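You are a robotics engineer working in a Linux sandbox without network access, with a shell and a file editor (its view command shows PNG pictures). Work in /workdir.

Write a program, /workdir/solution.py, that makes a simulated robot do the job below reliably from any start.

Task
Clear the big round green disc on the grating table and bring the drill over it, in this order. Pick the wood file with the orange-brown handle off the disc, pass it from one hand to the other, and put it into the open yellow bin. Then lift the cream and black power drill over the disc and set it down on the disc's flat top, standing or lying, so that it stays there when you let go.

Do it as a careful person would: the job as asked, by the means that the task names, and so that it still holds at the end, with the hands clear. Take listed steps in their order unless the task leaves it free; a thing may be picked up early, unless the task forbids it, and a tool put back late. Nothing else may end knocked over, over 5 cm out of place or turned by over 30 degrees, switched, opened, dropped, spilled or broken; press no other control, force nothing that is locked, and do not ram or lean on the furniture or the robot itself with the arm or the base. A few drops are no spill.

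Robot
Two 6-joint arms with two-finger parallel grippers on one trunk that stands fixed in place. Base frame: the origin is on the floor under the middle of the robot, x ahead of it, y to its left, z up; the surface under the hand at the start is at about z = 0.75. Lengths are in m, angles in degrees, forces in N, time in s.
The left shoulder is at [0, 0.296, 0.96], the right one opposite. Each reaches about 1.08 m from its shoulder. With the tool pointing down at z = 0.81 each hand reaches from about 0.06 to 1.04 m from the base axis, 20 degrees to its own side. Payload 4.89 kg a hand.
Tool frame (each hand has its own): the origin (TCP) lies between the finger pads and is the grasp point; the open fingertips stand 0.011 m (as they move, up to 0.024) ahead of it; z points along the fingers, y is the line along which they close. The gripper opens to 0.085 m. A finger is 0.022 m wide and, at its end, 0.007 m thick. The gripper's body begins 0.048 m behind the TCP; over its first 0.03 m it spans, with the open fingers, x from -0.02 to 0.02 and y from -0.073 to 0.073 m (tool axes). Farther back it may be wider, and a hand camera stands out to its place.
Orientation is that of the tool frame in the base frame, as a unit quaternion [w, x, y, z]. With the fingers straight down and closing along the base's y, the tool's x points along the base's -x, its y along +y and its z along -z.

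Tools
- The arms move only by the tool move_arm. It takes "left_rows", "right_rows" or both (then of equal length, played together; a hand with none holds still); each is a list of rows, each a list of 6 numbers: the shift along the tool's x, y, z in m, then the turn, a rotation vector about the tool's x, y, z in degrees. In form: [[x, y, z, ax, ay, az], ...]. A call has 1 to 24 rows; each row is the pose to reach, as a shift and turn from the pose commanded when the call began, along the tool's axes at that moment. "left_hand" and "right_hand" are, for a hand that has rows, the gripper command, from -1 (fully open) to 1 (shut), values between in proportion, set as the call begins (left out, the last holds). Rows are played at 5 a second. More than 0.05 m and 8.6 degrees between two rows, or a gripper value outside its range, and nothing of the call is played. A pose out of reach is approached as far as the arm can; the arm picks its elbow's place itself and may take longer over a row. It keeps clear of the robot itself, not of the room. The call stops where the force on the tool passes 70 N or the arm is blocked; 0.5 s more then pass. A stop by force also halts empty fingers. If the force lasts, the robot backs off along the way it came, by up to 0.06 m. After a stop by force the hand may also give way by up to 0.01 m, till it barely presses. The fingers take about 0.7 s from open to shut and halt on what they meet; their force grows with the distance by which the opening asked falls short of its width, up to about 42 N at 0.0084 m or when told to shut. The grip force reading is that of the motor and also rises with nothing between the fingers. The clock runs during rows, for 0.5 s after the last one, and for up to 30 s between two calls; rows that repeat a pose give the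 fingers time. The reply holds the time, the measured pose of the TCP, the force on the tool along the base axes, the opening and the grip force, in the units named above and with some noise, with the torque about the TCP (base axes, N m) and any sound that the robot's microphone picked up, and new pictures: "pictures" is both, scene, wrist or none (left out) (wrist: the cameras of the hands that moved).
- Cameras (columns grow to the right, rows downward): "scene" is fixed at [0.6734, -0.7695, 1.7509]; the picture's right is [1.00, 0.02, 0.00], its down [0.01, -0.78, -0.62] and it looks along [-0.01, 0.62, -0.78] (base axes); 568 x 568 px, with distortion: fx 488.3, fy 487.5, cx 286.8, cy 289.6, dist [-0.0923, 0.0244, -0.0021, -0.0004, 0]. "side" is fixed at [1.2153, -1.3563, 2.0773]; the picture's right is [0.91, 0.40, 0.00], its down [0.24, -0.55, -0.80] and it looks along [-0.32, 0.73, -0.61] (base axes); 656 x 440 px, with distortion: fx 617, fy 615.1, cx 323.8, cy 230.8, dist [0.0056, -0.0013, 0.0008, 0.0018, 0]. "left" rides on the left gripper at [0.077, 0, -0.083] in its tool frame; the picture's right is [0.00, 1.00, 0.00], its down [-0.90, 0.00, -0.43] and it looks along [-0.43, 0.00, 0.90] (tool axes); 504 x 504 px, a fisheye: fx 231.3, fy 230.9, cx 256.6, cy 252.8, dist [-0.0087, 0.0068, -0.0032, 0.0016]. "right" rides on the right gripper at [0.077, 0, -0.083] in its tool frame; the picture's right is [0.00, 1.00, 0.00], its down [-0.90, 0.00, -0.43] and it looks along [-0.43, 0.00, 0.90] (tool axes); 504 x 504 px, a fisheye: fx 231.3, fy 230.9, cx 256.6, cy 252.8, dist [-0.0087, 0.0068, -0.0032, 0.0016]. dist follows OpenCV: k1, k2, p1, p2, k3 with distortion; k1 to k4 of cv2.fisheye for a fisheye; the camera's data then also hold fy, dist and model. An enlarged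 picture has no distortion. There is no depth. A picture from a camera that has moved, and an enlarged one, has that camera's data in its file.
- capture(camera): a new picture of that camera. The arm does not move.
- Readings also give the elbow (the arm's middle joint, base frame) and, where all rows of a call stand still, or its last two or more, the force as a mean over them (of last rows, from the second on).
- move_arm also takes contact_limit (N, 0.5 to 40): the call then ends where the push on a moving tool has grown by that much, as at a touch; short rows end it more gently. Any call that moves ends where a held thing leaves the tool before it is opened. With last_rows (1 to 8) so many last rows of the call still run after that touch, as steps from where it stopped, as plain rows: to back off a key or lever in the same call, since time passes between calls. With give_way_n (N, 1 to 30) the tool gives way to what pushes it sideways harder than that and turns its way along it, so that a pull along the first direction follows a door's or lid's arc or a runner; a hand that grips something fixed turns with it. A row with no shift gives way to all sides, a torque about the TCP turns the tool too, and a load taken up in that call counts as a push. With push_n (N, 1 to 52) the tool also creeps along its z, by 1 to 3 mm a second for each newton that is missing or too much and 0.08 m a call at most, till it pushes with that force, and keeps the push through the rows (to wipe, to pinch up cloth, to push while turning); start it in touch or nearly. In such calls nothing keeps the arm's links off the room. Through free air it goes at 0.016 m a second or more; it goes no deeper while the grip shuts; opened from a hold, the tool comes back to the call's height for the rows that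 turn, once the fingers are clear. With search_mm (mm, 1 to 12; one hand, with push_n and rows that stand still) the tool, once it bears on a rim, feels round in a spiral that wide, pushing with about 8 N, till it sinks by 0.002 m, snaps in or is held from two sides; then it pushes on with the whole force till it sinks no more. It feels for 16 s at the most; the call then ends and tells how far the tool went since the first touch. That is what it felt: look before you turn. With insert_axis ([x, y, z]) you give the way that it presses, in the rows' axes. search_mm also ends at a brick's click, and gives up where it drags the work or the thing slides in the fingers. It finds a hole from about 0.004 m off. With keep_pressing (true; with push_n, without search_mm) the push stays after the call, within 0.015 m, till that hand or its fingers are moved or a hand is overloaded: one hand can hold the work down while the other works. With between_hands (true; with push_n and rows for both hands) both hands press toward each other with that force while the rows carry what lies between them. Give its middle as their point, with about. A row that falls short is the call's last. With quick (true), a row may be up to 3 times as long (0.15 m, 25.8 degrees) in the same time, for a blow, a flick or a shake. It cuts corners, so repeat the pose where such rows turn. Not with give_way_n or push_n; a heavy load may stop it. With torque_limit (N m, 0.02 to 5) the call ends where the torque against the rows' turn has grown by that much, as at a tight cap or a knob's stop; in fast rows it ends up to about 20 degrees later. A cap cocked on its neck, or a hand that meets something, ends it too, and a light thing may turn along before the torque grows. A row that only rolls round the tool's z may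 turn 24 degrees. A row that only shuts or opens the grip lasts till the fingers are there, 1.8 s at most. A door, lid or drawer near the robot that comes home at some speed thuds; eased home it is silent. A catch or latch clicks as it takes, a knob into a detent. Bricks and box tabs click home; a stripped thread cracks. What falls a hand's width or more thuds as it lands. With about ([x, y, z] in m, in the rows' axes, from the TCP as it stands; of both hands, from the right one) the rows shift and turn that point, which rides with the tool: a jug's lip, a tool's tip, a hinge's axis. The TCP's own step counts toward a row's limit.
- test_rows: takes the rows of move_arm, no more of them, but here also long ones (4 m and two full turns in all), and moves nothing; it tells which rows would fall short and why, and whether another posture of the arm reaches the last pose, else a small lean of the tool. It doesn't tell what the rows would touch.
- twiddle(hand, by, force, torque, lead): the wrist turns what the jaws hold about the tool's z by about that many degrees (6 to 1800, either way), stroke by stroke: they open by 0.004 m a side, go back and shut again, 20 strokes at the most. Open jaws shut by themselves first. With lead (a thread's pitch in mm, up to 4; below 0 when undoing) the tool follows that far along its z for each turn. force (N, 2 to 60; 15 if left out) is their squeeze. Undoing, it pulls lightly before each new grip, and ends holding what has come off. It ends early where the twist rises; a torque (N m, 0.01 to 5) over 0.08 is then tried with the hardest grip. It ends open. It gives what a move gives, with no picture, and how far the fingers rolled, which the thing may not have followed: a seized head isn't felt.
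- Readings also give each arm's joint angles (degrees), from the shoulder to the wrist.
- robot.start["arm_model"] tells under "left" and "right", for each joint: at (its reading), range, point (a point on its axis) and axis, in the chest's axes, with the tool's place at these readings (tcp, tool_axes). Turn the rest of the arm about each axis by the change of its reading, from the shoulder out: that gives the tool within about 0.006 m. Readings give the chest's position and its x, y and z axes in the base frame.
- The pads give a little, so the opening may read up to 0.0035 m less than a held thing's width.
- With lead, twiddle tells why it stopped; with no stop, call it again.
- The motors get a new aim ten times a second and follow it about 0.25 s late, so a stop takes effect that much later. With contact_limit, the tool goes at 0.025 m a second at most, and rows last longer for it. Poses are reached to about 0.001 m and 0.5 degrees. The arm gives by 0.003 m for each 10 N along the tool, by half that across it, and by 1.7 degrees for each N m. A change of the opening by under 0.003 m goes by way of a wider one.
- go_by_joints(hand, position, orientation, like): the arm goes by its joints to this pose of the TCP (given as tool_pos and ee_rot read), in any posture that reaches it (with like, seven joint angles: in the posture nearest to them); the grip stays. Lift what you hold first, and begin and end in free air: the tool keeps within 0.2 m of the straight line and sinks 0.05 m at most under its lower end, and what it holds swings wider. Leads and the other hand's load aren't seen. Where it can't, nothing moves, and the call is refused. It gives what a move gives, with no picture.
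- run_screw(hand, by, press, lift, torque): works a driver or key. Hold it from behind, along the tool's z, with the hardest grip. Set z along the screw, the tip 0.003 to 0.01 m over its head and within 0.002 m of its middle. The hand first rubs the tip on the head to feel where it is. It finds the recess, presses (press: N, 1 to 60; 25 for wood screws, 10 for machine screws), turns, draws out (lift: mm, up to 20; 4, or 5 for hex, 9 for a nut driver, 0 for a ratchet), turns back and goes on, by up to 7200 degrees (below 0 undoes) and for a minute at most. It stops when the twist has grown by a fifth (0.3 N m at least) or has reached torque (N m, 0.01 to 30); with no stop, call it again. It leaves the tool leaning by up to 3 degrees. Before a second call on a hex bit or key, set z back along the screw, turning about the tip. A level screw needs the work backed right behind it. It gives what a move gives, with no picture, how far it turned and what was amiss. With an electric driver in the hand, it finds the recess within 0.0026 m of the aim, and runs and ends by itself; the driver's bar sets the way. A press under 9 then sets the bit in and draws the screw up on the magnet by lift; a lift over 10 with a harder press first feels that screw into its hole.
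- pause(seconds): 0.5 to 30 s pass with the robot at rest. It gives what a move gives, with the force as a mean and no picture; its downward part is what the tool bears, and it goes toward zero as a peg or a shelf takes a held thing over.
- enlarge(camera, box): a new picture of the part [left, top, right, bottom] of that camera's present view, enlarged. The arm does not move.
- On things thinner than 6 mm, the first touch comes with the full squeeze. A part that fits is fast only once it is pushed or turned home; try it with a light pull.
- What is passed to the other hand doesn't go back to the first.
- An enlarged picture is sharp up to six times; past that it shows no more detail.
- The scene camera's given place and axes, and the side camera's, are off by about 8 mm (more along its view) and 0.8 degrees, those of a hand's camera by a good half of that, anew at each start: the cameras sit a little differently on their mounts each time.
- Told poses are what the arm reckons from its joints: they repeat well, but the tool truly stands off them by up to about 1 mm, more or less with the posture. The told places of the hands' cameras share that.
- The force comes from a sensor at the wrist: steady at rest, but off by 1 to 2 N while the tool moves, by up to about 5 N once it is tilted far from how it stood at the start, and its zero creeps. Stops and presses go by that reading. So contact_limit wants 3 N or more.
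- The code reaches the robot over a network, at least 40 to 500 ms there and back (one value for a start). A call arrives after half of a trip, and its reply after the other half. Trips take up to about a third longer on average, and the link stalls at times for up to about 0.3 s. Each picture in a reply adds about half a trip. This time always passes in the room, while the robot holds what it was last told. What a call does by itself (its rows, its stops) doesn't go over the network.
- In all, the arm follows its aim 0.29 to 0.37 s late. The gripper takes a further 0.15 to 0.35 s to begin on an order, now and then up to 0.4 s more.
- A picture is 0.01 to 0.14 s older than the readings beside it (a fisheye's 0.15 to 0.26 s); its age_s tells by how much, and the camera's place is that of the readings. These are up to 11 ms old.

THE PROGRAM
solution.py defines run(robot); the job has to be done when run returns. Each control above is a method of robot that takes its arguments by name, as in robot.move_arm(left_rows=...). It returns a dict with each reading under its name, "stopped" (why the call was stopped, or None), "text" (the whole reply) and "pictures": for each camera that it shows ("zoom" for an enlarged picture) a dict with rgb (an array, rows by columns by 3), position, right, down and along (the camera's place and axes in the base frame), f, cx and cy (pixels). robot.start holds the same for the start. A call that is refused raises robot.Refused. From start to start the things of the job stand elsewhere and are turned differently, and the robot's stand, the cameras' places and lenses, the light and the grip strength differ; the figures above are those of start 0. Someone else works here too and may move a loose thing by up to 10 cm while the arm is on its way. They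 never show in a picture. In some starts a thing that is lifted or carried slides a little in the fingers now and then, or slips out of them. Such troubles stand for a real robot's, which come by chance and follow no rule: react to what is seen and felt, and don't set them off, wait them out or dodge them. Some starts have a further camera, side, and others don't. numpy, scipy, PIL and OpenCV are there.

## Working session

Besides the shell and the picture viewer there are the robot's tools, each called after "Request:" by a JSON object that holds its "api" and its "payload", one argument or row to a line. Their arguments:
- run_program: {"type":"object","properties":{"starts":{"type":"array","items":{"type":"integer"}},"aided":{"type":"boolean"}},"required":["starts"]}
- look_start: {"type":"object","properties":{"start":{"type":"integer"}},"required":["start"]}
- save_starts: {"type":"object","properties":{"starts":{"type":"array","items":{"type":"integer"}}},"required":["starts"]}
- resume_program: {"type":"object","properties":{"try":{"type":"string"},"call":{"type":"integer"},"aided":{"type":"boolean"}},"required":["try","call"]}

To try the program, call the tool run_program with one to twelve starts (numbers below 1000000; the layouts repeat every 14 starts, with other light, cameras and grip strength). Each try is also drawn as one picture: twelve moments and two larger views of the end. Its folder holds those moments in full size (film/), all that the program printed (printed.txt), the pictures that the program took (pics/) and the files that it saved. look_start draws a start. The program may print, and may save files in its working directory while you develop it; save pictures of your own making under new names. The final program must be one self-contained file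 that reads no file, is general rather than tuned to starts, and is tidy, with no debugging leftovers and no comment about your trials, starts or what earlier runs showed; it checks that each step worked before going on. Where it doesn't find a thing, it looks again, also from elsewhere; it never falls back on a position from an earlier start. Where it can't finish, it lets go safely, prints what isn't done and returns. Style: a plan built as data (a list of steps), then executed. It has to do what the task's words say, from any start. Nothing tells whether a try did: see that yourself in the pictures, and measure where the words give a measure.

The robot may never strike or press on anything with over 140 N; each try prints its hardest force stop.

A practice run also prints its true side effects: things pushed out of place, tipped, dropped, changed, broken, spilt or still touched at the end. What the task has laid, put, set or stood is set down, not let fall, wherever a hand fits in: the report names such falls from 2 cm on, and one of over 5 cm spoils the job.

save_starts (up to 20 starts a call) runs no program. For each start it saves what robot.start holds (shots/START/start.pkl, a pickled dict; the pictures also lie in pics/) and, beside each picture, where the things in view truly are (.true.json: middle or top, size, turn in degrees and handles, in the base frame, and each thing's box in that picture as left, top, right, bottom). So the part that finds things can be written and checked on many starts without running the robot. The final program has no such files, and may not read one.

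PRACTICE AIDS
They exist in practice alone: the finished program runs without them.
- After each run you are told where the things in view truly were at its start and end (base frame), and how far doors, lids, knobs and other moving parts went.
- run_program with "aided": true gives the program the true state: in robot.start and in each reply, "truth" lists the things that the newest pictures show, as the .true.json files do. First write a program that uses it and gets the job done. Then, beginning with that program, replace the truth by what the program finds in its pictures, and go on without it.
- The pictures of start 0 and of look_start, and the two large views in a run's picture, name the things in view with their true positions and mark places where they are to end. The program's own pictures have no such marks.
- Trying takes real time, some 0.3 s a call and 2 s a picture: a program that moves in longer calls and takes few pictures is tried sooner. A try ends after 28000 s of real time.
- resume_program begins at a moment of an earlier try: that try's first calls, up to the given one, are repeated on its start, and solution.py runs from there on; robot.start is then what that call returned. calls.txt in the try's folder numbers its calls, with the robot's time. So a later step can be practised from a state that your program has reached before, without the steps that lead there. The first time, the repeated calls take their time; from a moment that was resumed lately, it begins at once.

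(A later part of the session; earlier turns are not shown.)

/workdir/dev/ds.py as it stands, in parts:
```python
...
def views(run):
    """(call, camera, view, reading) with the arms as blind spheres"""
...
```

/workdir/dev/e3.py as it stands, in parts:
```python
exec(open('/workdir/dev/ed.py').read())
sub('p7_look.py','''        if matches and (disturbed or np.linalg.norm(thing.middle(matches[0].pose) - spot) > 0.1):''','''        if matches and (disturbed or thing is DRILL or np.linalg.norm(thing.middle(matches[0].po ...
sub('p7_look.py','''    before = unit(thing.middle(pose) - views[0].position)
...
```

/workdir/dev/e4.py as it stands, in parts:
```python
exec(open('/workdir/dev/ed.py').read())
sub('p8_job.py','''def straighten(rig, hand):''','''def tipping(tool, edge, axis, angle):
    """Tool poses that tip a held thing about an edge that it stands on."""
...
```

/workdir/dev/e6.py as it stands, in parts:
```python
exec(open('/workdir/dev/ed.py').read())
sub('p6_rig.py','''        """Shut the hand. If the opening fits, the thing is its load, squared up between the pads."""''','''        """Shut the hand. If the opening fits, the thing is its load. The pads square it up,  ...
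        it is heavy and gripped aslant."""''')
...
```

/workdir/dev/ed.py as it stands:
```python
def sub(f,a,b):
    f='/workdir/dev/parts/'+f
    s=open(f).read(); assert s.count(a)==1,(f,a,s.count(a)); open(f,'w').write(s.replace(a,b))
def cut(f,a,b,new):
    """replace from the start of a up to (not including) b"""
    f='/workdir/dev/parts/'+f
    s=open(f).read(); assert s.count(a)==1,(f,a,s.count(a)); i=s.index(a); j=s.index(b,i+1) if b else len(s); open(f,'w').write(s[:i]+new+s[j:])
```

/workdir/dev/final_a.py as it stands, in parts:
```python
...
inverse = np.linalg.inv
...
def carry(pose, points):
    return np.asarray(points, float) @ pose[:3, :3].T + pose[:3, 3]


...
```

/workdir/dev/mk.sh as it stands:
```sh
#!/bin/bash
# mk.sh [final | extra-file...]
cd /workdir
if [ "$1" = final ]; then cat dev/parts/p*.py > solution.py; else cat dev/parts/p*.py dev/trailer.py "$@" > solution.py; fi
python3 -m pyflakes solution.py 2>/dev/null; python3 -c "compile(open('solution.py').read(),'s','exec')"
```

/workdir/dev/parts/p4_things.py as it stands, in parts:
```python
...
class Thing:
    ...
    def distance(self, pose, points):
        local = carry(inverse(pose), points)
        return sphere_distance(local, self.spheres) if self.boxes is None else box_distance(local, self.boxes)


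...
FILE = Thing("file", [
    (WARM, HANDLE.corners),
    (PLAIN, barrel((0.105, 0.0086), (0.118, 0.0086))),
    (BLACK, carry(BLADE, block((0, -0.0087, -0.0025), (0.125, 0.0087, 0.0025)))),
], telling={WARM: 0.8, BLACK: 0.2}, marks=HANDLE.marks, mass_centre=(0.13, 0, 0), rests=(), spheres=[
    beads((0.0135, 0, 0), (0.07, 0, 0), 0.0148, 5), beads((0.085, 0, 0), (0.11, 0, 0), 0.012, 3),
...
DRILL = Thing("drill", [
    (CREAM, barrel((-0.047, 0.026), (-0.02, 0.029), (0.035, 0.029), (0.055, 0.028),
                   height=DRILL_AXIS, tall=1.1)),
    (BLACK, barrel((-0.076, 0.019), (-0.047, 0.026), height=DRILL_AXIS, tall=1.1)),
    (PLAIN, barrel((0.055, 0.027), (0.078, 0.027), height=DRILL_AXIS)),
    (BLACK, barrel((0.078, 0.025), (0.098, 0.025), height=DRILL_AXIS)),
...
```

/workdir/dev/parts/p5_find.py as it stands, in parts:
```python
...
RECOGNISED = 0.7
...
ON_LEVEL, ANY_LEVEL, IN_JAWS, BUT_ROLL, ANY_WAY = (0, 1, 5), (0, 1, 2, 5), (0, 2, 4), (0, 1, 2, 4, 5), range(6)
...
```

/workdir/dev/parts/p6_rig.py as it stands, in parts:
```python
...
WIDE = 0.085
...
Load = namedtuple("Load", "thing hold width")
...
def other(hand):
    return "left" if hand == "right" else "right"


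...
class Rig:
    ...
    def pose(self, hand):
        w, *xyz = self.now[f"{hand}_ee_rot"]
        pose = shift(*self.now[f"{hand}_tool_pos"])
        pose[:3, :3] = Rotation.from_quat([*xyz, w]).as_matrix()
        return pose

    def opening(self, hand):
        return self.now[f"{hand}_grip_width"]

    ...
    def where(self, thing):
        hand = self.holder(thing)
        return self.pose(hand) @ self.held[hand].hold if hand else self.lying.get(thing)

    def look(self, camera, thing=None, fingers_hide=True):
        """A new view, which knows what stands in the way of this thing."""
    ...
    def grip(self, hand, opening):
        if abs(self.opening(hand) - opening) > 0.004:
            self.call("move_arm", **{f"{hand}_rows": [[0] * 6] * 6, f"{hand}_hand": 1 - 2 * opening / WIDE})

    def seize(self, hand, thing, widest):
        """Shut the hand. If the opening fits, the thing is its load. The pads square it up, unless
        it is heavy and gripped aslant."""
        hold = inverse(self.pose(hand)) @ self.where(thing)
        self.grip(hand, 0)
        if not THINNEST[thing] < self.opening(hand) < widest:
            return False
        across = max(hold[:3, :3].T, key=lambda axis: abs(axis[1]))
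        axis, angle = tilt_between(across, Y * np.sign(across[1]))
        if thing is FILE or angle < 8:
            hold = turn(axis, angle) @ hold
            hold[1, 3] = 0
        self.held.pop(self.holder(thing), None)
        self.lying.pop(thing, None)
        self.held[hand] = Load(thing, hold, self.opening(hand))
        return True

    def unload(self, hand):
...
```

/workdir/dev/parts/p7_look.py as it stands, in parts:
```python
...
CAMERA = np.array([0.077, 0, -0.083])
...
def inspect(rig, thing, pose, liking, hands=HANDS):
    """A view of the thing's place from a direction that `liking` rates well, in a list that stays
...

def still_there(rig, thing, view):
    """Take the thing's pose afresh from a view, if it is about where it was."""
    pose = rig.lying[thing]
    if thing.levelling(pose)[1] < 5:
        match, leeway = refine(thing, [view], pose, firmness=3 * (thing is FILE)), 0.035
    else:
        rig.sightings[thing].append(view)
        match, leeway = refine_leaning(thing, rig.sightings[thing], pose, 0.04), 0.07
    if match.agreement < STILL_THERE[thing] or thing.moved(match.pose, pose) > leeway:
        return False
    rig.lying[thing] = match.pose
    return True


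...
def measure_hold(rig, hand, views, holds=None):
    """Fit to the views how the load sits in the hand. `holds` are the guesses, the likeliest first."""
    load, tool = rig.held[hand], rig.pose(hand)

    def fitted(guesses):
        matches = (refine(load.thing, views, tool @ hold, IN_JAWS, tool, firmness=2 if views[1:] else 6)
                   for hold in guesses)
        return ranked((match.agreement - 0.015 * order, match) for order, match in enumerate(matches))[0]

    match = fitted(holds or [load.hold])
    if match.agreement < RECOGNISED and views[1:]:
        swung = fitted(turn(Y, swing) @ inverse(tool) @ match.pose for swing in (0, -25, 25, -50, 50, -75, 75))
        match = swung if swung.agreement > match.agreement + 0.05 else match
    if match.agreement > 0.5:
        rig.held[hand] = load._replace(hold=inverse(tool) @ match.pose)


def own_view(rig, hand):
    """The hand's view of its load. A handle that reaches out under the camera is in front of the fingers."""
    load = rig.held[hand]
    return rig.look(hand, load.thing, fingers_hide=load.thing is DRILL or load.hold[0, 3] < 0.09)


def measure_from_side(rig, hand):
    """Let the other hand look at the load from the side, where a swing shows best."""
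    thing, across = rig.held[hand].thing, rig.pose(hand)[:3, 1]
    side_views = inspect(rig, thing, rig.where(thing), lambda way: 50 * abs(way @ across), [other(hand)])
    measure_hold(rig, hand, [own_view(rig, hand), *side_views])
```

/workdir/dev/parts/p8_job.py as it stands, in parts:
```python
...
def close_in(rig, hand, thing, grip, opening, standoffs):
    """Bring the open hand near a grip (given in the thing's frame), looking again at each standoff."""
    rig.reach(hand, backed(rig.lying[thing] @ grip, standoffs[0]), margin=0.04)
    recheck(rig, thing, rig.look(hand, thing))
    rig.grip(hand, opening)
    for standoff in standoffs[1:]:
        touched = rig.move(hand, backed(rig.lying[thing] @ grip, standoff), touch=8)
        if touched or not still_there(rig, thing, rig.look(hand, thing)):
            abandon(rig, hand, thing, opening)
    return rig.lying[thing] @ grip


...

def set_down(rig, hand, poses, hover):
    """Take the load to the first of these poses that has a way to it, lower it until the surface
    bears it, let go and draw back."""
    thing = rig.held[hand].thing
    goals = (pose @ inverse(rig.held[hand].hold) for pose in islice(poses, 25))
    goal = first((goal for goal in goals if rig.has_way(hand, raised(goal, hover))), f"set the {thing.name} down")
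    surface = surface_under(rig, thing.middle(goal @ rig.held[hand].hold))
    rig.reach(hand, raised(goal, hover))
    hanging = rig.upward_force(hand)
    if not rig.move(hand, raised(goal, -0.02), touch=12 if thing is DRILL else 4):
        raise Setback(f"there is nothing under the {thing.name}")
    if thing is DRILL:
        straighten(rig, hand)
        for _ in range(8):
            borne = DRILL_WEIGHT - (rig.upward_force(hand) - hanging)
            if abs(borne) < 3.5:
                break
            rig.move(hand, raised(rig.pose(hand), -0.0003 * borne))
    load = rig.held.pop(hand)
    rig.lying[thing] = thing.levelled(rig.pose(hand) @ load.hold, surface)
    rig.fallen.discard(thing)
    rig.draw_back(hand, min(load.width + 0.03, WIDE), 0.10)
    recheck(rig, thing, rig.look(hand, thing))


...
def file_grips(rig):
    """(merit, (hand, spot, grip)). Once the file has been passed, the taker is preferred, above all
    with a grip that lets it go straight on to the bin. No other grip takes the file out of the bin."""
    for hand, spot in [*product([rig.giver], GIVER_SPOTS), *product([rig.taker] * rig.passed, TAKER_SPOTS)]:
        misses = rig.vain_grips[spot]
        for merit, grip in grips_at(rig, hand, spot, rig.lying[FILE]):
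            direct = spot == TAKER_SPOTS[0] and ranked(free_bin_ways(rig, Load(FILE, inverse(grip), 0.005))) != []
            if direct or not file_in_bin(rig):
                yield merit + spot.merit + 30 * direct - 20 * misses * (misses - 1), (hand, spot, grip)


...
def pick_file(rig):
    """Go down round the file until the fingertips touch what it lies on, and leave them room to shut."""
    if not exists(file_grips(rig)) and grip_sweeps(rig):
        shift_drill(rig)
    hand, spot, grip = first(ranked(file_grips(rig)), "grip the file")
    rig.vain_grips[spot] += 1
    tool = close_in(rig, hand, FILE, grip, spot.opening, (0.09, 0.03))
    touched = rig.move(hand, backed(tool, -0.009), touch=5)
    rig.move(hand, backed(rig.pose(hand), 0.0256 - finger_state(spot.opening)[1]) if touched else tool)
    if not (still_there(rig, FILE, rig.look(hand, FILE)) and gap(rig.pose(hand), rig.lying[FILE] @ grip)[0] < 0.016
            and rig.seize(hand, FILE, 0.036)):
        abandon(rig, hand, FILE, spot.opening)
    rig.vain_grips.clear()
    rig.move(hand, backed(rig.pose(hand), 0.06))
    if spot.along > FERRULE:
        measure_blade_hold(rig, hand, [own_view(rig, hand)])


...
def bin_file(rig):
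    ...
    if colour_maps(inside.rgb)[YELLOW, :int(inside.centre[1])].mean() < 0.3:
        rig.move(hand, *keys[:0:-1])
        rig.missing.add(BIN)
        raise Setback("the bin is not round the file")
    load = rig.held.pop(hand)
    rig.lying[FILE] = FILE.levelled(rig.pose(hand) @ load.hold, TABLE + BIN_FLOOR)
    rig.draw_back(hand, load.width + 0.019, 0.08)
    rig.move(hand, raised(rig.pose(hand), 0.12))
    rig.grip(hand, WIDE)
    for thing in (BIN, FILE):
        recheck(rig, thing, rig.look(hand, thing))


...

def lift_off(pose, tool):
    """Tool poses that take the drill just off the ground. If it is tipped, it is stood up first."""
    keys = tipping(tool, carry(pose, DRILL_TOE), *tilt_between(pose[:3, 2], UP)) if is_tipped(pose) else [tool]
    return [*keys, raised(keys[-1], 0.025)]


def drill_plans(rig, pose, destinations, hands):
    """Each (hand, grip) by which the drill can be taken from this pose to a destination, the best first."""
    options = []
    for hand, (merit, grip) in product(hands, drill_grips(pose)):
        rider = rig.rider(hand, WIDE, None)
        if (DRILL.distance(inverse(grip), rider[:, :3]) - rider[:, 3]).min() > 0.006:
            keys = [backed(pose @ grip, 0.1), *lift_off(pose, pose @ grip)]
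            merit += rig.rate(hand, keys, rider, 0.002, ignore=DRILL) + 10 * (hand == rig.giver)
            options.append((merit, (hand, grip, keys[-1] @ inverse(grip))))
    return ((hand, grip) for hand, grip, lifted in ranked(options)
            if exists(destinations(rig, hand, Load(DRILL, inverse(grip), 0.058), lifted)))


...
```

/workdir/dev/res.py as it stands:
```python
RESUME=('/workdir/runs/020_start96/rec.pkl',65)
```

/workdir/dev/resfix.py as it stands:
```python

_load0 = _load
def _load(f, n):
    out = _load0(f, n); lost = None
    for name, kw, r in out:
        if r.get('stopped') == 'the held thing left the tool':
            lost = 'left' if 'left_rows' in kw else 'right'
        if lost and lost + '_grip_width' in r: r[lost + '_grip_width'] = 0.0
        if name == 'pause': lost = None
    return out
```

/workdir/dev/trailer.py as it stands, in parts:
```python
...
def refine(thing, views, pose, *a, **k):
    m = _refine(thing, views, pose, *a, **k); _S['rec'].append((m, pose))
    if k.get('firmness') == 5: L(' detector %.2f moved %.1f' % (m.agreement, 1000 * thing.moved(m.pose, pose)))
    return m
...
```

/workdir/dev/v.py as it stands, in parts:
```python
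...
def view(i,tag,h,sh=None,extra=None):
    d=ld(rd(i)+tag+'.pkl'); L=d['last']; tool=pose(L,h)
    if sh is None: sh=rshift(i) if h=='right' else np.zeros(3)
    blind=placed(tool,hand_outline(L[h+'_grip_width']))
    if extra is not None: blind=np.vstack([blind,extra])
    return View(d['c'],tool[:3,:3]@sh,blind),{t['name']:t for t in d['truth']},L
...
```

```bash
cd /workdir; python3 - <<'E'
exec(open('/workdir/dev/ed.py').read())
sub('p8_job.py','''        if touched or not still_there(rig, thing, rig.look(hand, thing)):
''','''        if touched or not (too_near(rig, hand, thing) or still_there(rig, thing, rig.look(hand, thing))):
''')
sub('p7_look.py','''def still_there(''','''def too_near(rig, hand, thing):
    """Whether a hand's camera is so near a thing that it sees too little of it."""
    return thing.distance(rig.where(thing), carry(rig.pose(hand), [CAMERA]))[0] < 0.058


def still_there(''')
sub('p7_look.py','''    load, tool = rig.held[hand], rig.pose(hand)

    def fitted(guesses):
        matches = (refine(load.thing, views, tool @ hold, IN_JAWS, tool, firmness=2 if views[1:] else 6)
''','''    load, tool = rig.held[hand], rig.pose(hand)
    from_side = any(view.camera != hand for view in views)

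    def fitted(guesses):
        matches = (refine(load.thing, views, tool @ hold, IN_JAWS, tool, firmness=2 if from_side else 6)
''')
sub('p7_look.py','''    if match.agreement < RECOGNISED and views[1:]:''','''    if match.agreement < RECOGNISED and from_side:''')
sub('p7_look.py','''    side_views = inspect(rig, thing, rig.where(thing), lambda way: 50 * abs(way @ across), [other(hand)])
    measure_hold(rig, hand, [own_view(rig, hand), *side_views])
''','''    views = inspect(rig, thing, rig.where(thing), lambda way: 50 * abs(way @ across), [other(hand)])
    if thing is FILE or not too_near(rig, hand, thing):
        views.insert(0, own_view(rig, hand))
    if views:
        measure_hold(rig, hand, views)
''')
sub('p8_job.py','''        misses = rig.vain_grips[spot]
''','')
sub('p8_job.py','''30 * direct - 20 * misses * (misses - 1), (hand''','''30 * direct - distrust(rig, spot), (hand''')
sub('p8_job.py','''def set_down(''','''def distrust(rig, kind):
    """What a kind of grip loses in merit by having missed more than once."""
    return 20 * rig.vain_grips[kind] * (rig.vain_grips[kind] - 1)


def set_down(''')
sub('p8_job.py','''def lift_off(''','''def grip_kind(hand, grip):
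    return hand, *np.round(2 * grip[:3, 0])


def lift_off(''')
sub('p8_job.py','''            options.append((merit, (hand, grip, keys[-1] @ inverse(grip))))
''','''            options.append((merit - distrust(rig, grip_kind(hand, grip)), (hand, grip, keys[-1] @ inverse(grip))))
''')
sub('p8_job.py','''        rig.grip(hand, WIDE)
        tool = close_in(rig, hand, DRILL''','''        rig.vain_grips[grip_kind(hand, grip)] += 1
        rig.grip(hand, WIDE)
        tool = close_in(rig, hand, DRILL''')
sub('p8_job.py','''    rig.vain_grips.clear()
''','')
sub('p6_rig.py','''        self.held[hand] = Load(thing, hold, self.opening(hand))
''','''        self.held[hand] = Load(thing, hold, self.opening(hand))
        self.vain_grips.clear()
''')
E
sed -n '/^\[16[0-5] /p' runs/028_start96/log.txt | cut -c1-120; sed -n '163,170p' runs/028_start96/calls.txt
```

```text
[161 426]  likely drill 1 [('0.85/1.00', [0.956, -0.045, 0.87], -175), ('0.85/1.00', [0.956, -0.044, 0.87], -175), ('0.7
[165 443]  two sides ['0.84', '0.84', '0.85', '0.85', '0.72', '0.73', '0.60', '0.58', '0.55', '0.49'] 1.00 [0.9759, -0.0
[165 443]  found drill [0.976, -0.043, 0.888] truth [0.973, -0.042, 0.888] -176.0 180 [0.797, 0.98]
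[165 443]   ok cpu 5.5
[165 443] STEP set the drill on the disc
163 434.1 s move_arm
164 438.1 s move_arm
165 443.4 s move_arm
166 443.7 s capture
167 451.1 s move_arm
168 451.4 s capture
169 455.5 s move_arm
170 455.8 s capture
```

```bash
cd /workdir; grep -n "STEP set the drill" runs/028_start96/log.txt | head -1; N=$(grep "STEP set the drill" runs/028_start96/log.txt | head -1 | sed 's/\[\([0-9]*\) .*/\1/'); sed -n "$N,$((N+3))p" runs/028_start96/calls.txt; echo "RESUME=('/workdir/runs/028_start96/rec.pkl',$N)" > dev/res.py; dev/mk.sh dev/res.py dev/resfix.py; cat dev/res.py; python3 dev/mock.py 0 5
```

```text
80:[152 405] STEP set the drill on the disc
152 405.1 s capture
153 405.7 s capture
154 411.7 s move_arm
155 412.0 s capture
RESUME=('/workdir/runs/028_start96/rec.pkl',152)
0 t191 cpu6 calls96 pics41  ease18@82 disc-3@89 arm14@51 file8@67 bin2@64 drill12@78 ['rel file 9', 'rel drill -5'] []
5 t242 cpu20 calls117 pics47 ROOM ease8@47 disc-3@110 arm14@72 file8@88 bin2@85 drill8@51 ['rel drill -5', 'rel file 9', 'rel drill -5'] []
```

Request:
{"api": "resume_program", "payload": {
  "try": "028_start96",
  "call": 153,
  "aided": true
}}

```text
start 96: the program ran to its end; ended at 511 s after 20 calls; force stops 0; side effects: wood file was dropped, not set down; wood file was let fall 26 cm into its place; picture: runs/029_start96/film.png
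truly, at the start (base frame, m): wood file middle [0.657, -0.297, 1.012], turned 97.0 degrees; parts bin middle [0.652, 0.221, 0.812], turned -43.0 degrees; power drill middle [0.888, 0.058, 0.888], turned 180.0 degrees; green disc top top [0.714, -0.406, 0.997], turned 0.0 degrees
truly, at the end (base frame, m): wood file middle [0.685, 0.18, 0.8], turned 46.0 degrees; parts bin middle [0.652, 0.221, 0.812], turned -43.0 degrees; power drill middle [0.744, -0.394, 1.136], turned -176.0 degrees; green disc top top [0.714, -0.406, 0.997], turned 0.0 degrees; drill chuck middle [0.62, -0.404, 1.195], turned to -0.0 degrees (shut 0.0, open 360.0); drill torque collar middle [0.658, -0.401, 1.195], turned to 240.0 degrees (shut 0.0, open 240.0); drill speed switch middle [0.728, -0.396, 1.229], slid to 0.0 (shut 0.0, open 0.012); drill trigger middle [0.713, -0.397, 1.145], slid to -0.0 (shut 0.0, open 0.009); drill direction switch middle [0.735, -0.4, 1.163], slid to 0.005 (shut -0.005, open 0.005); battery release button middle [0.667, -0.4, 1.034], turned to -0.0 degrees (shut 0.0, open 12.0); drill battery middle [0.726, -0.396, 1.023], turned -176.0 degrees
truly, parts that move: drill chuck turns from 0 (shut) to 360 (open) degrees: 0 at the start, 0 to 0 on the way, -0 at the end; drill torque collar turns from 0 (shut) to 240 (open) degrees: 240 at the start, 240 to 240 on the way, 240 at the end; drill speed switch slides from 0 (shut) to 12 (open) mm: 0 at the start, 0 to 0 on the way, 0 at the end; drill trigger slides from 0 (shut) to 9 (open) mm: -0 at the start, -0 to -0 on the way, -0 at the end; drill direction switch slides from -5 (shut) to 5 (open) mm: 5 at the start, 5 to 5 on the way, 5 at the end; battery release button turns from 0 (shut) to 12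 (open) degrees: -0 at the start, -0 to -0 on the way, -0 at the end
[65] Setback in 'put the file into the bin': the file slipped out of the left hand
[105] Setback in 'put the file into the bin': the file slipped out of the left hand
[129] Setback in 'put the file into the bin': there is no way to bring the file into the bin
[172] Done: the file is in the bin and the drill is on the disc.
```

```bash
cd /workdir; sed -n '/^\[152 /,$p' runs/029_start96/log.txt | cut -c1-190 | tail -16; grep -c MISMATCH runs/029_start96/log.txt; sed -n '125,156p' runs/029_start96/calls.txt | tr '\n' ';'
```

```text
[152 405]  recheck file agr 0.84 shown 1.00 moved 5.1 [0.6221, 0.1051, 0.7703] [2.5, 0.4, 74.7]
[152 405]   ok cpu 0.7
[152 405] STEP set the drill on the disc
[154 441]  recheck drill agr 0.83 shown 1.00 moved 4.2 [0.9778, -0.0424, 0.75] [-0.0, -0.0, -175.5]
[156 446]  recheck drill agr 0.83 shown 1.00 moved 2.0 [0.9787, -0.0428, 0.75] [-0.0, -0.0, -176.1]
[162 476]   >> ['stopped in row 6 (right hand): the force on the tool changed by as much as was asked; the '] [([0.9, 0.5, -14.3], 0.0588)]
[164 486]  hold right drill agr 0.77 [0.0518, -0.0, 0.2054] [180.0, 24.4, 0.0] w 0.0588
[169 498]  recheck drill agr 0.84 shown 1.00 moved 6.2 [0.7495, -0.3944, 0.997] [0.0, 0.0, -175.2]
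[169 498]   ok cpu 13.4
[169 498] STEP take the hands away
[172 511]   ok cpu 0.3
[172 511] ## Done: the file is in the bin and the drill is on the disc.
0
125 337.8 s move_arm;126 342.8 s move_arm;127 346.2 s move_arm;128 349.2 s move_arm;129 352.2 s move_arm;130 352.5 s capture;131 356.5 s move_arm;132 356.8 s capture;133 359.8 s move_arm;134 363.5 s move_arm;135 363.8 s capture;136 366.5 s move_arm;137 368.3 s move_arm;138 368.7 s capture;139 371.7 s move_arm;140 374.1 s move_arm;141 374.4 s capture;142 379.5 s move_arm;143 379.8 s capture;144 382.8 s move_arm;145 383.2 s capture;146 392.6 s move_arm;147 392.9 s capture;148 395.9 s move_arm;149 398.7 s move_arm;150 402.1 s move_arm;151 405.0 s move_arm;152 405.3 s capture;153 405.8 s capture;154 441.2 s move_arm;155 441.5 s capture;156 445.8 s move_arm;
```

View /workdir/runs/029_start96/film.png

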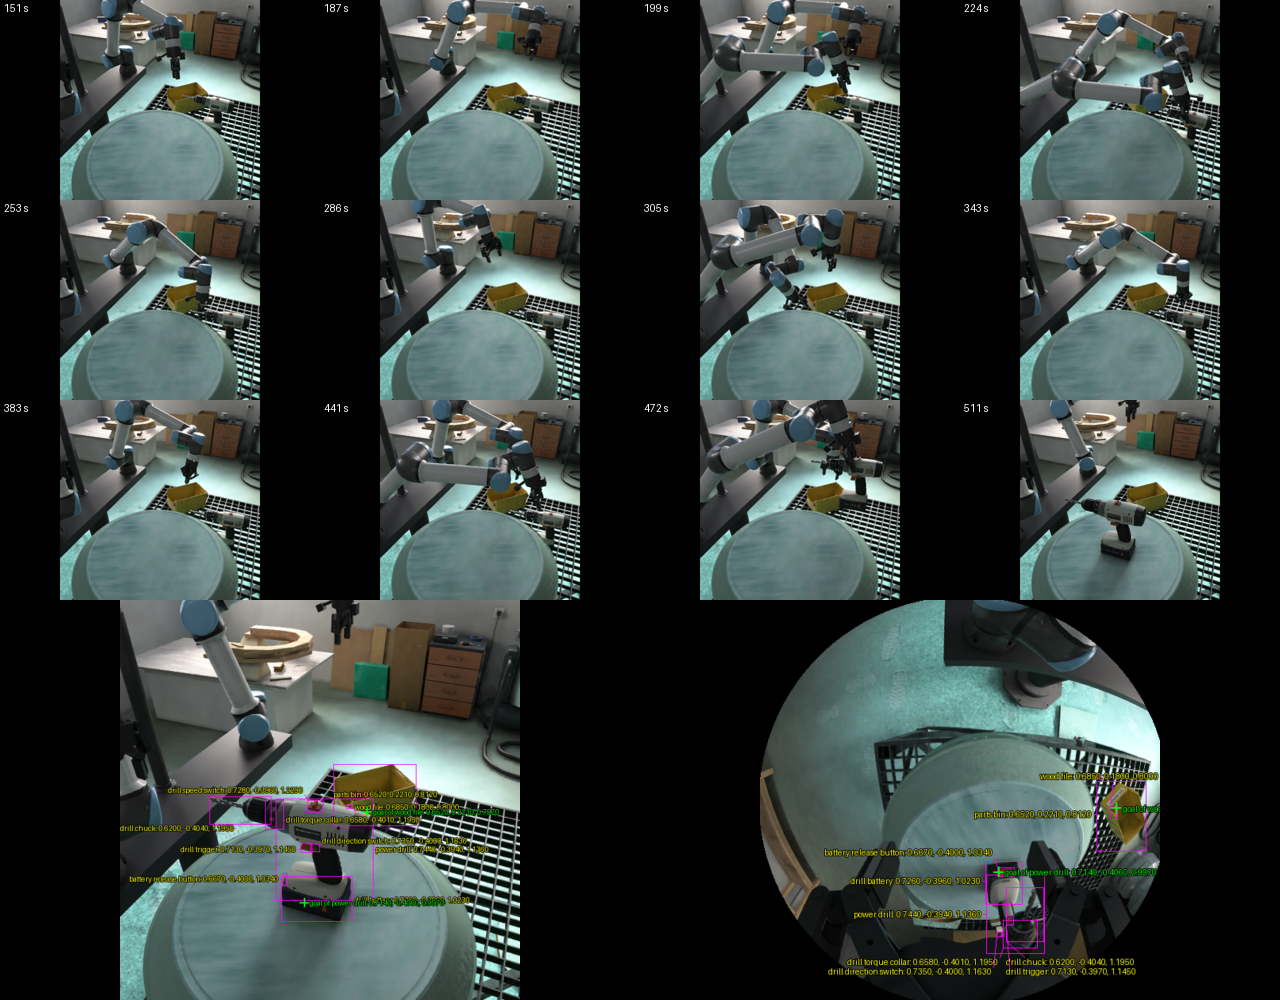

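```bash
cd /workdir; cp -r dev/parts dev/parts_bak8; dev/mk.sh final; awk 'length>120' solution.py; wc -l solution.py; grep -n -i -E "trial|debug|start ?[0-9]|open\(|pickle|truth" solution.py; cp solution.py dev/final_b.py
```

```text
1756 solution.py
1671:def bin_is_open(rig):
```

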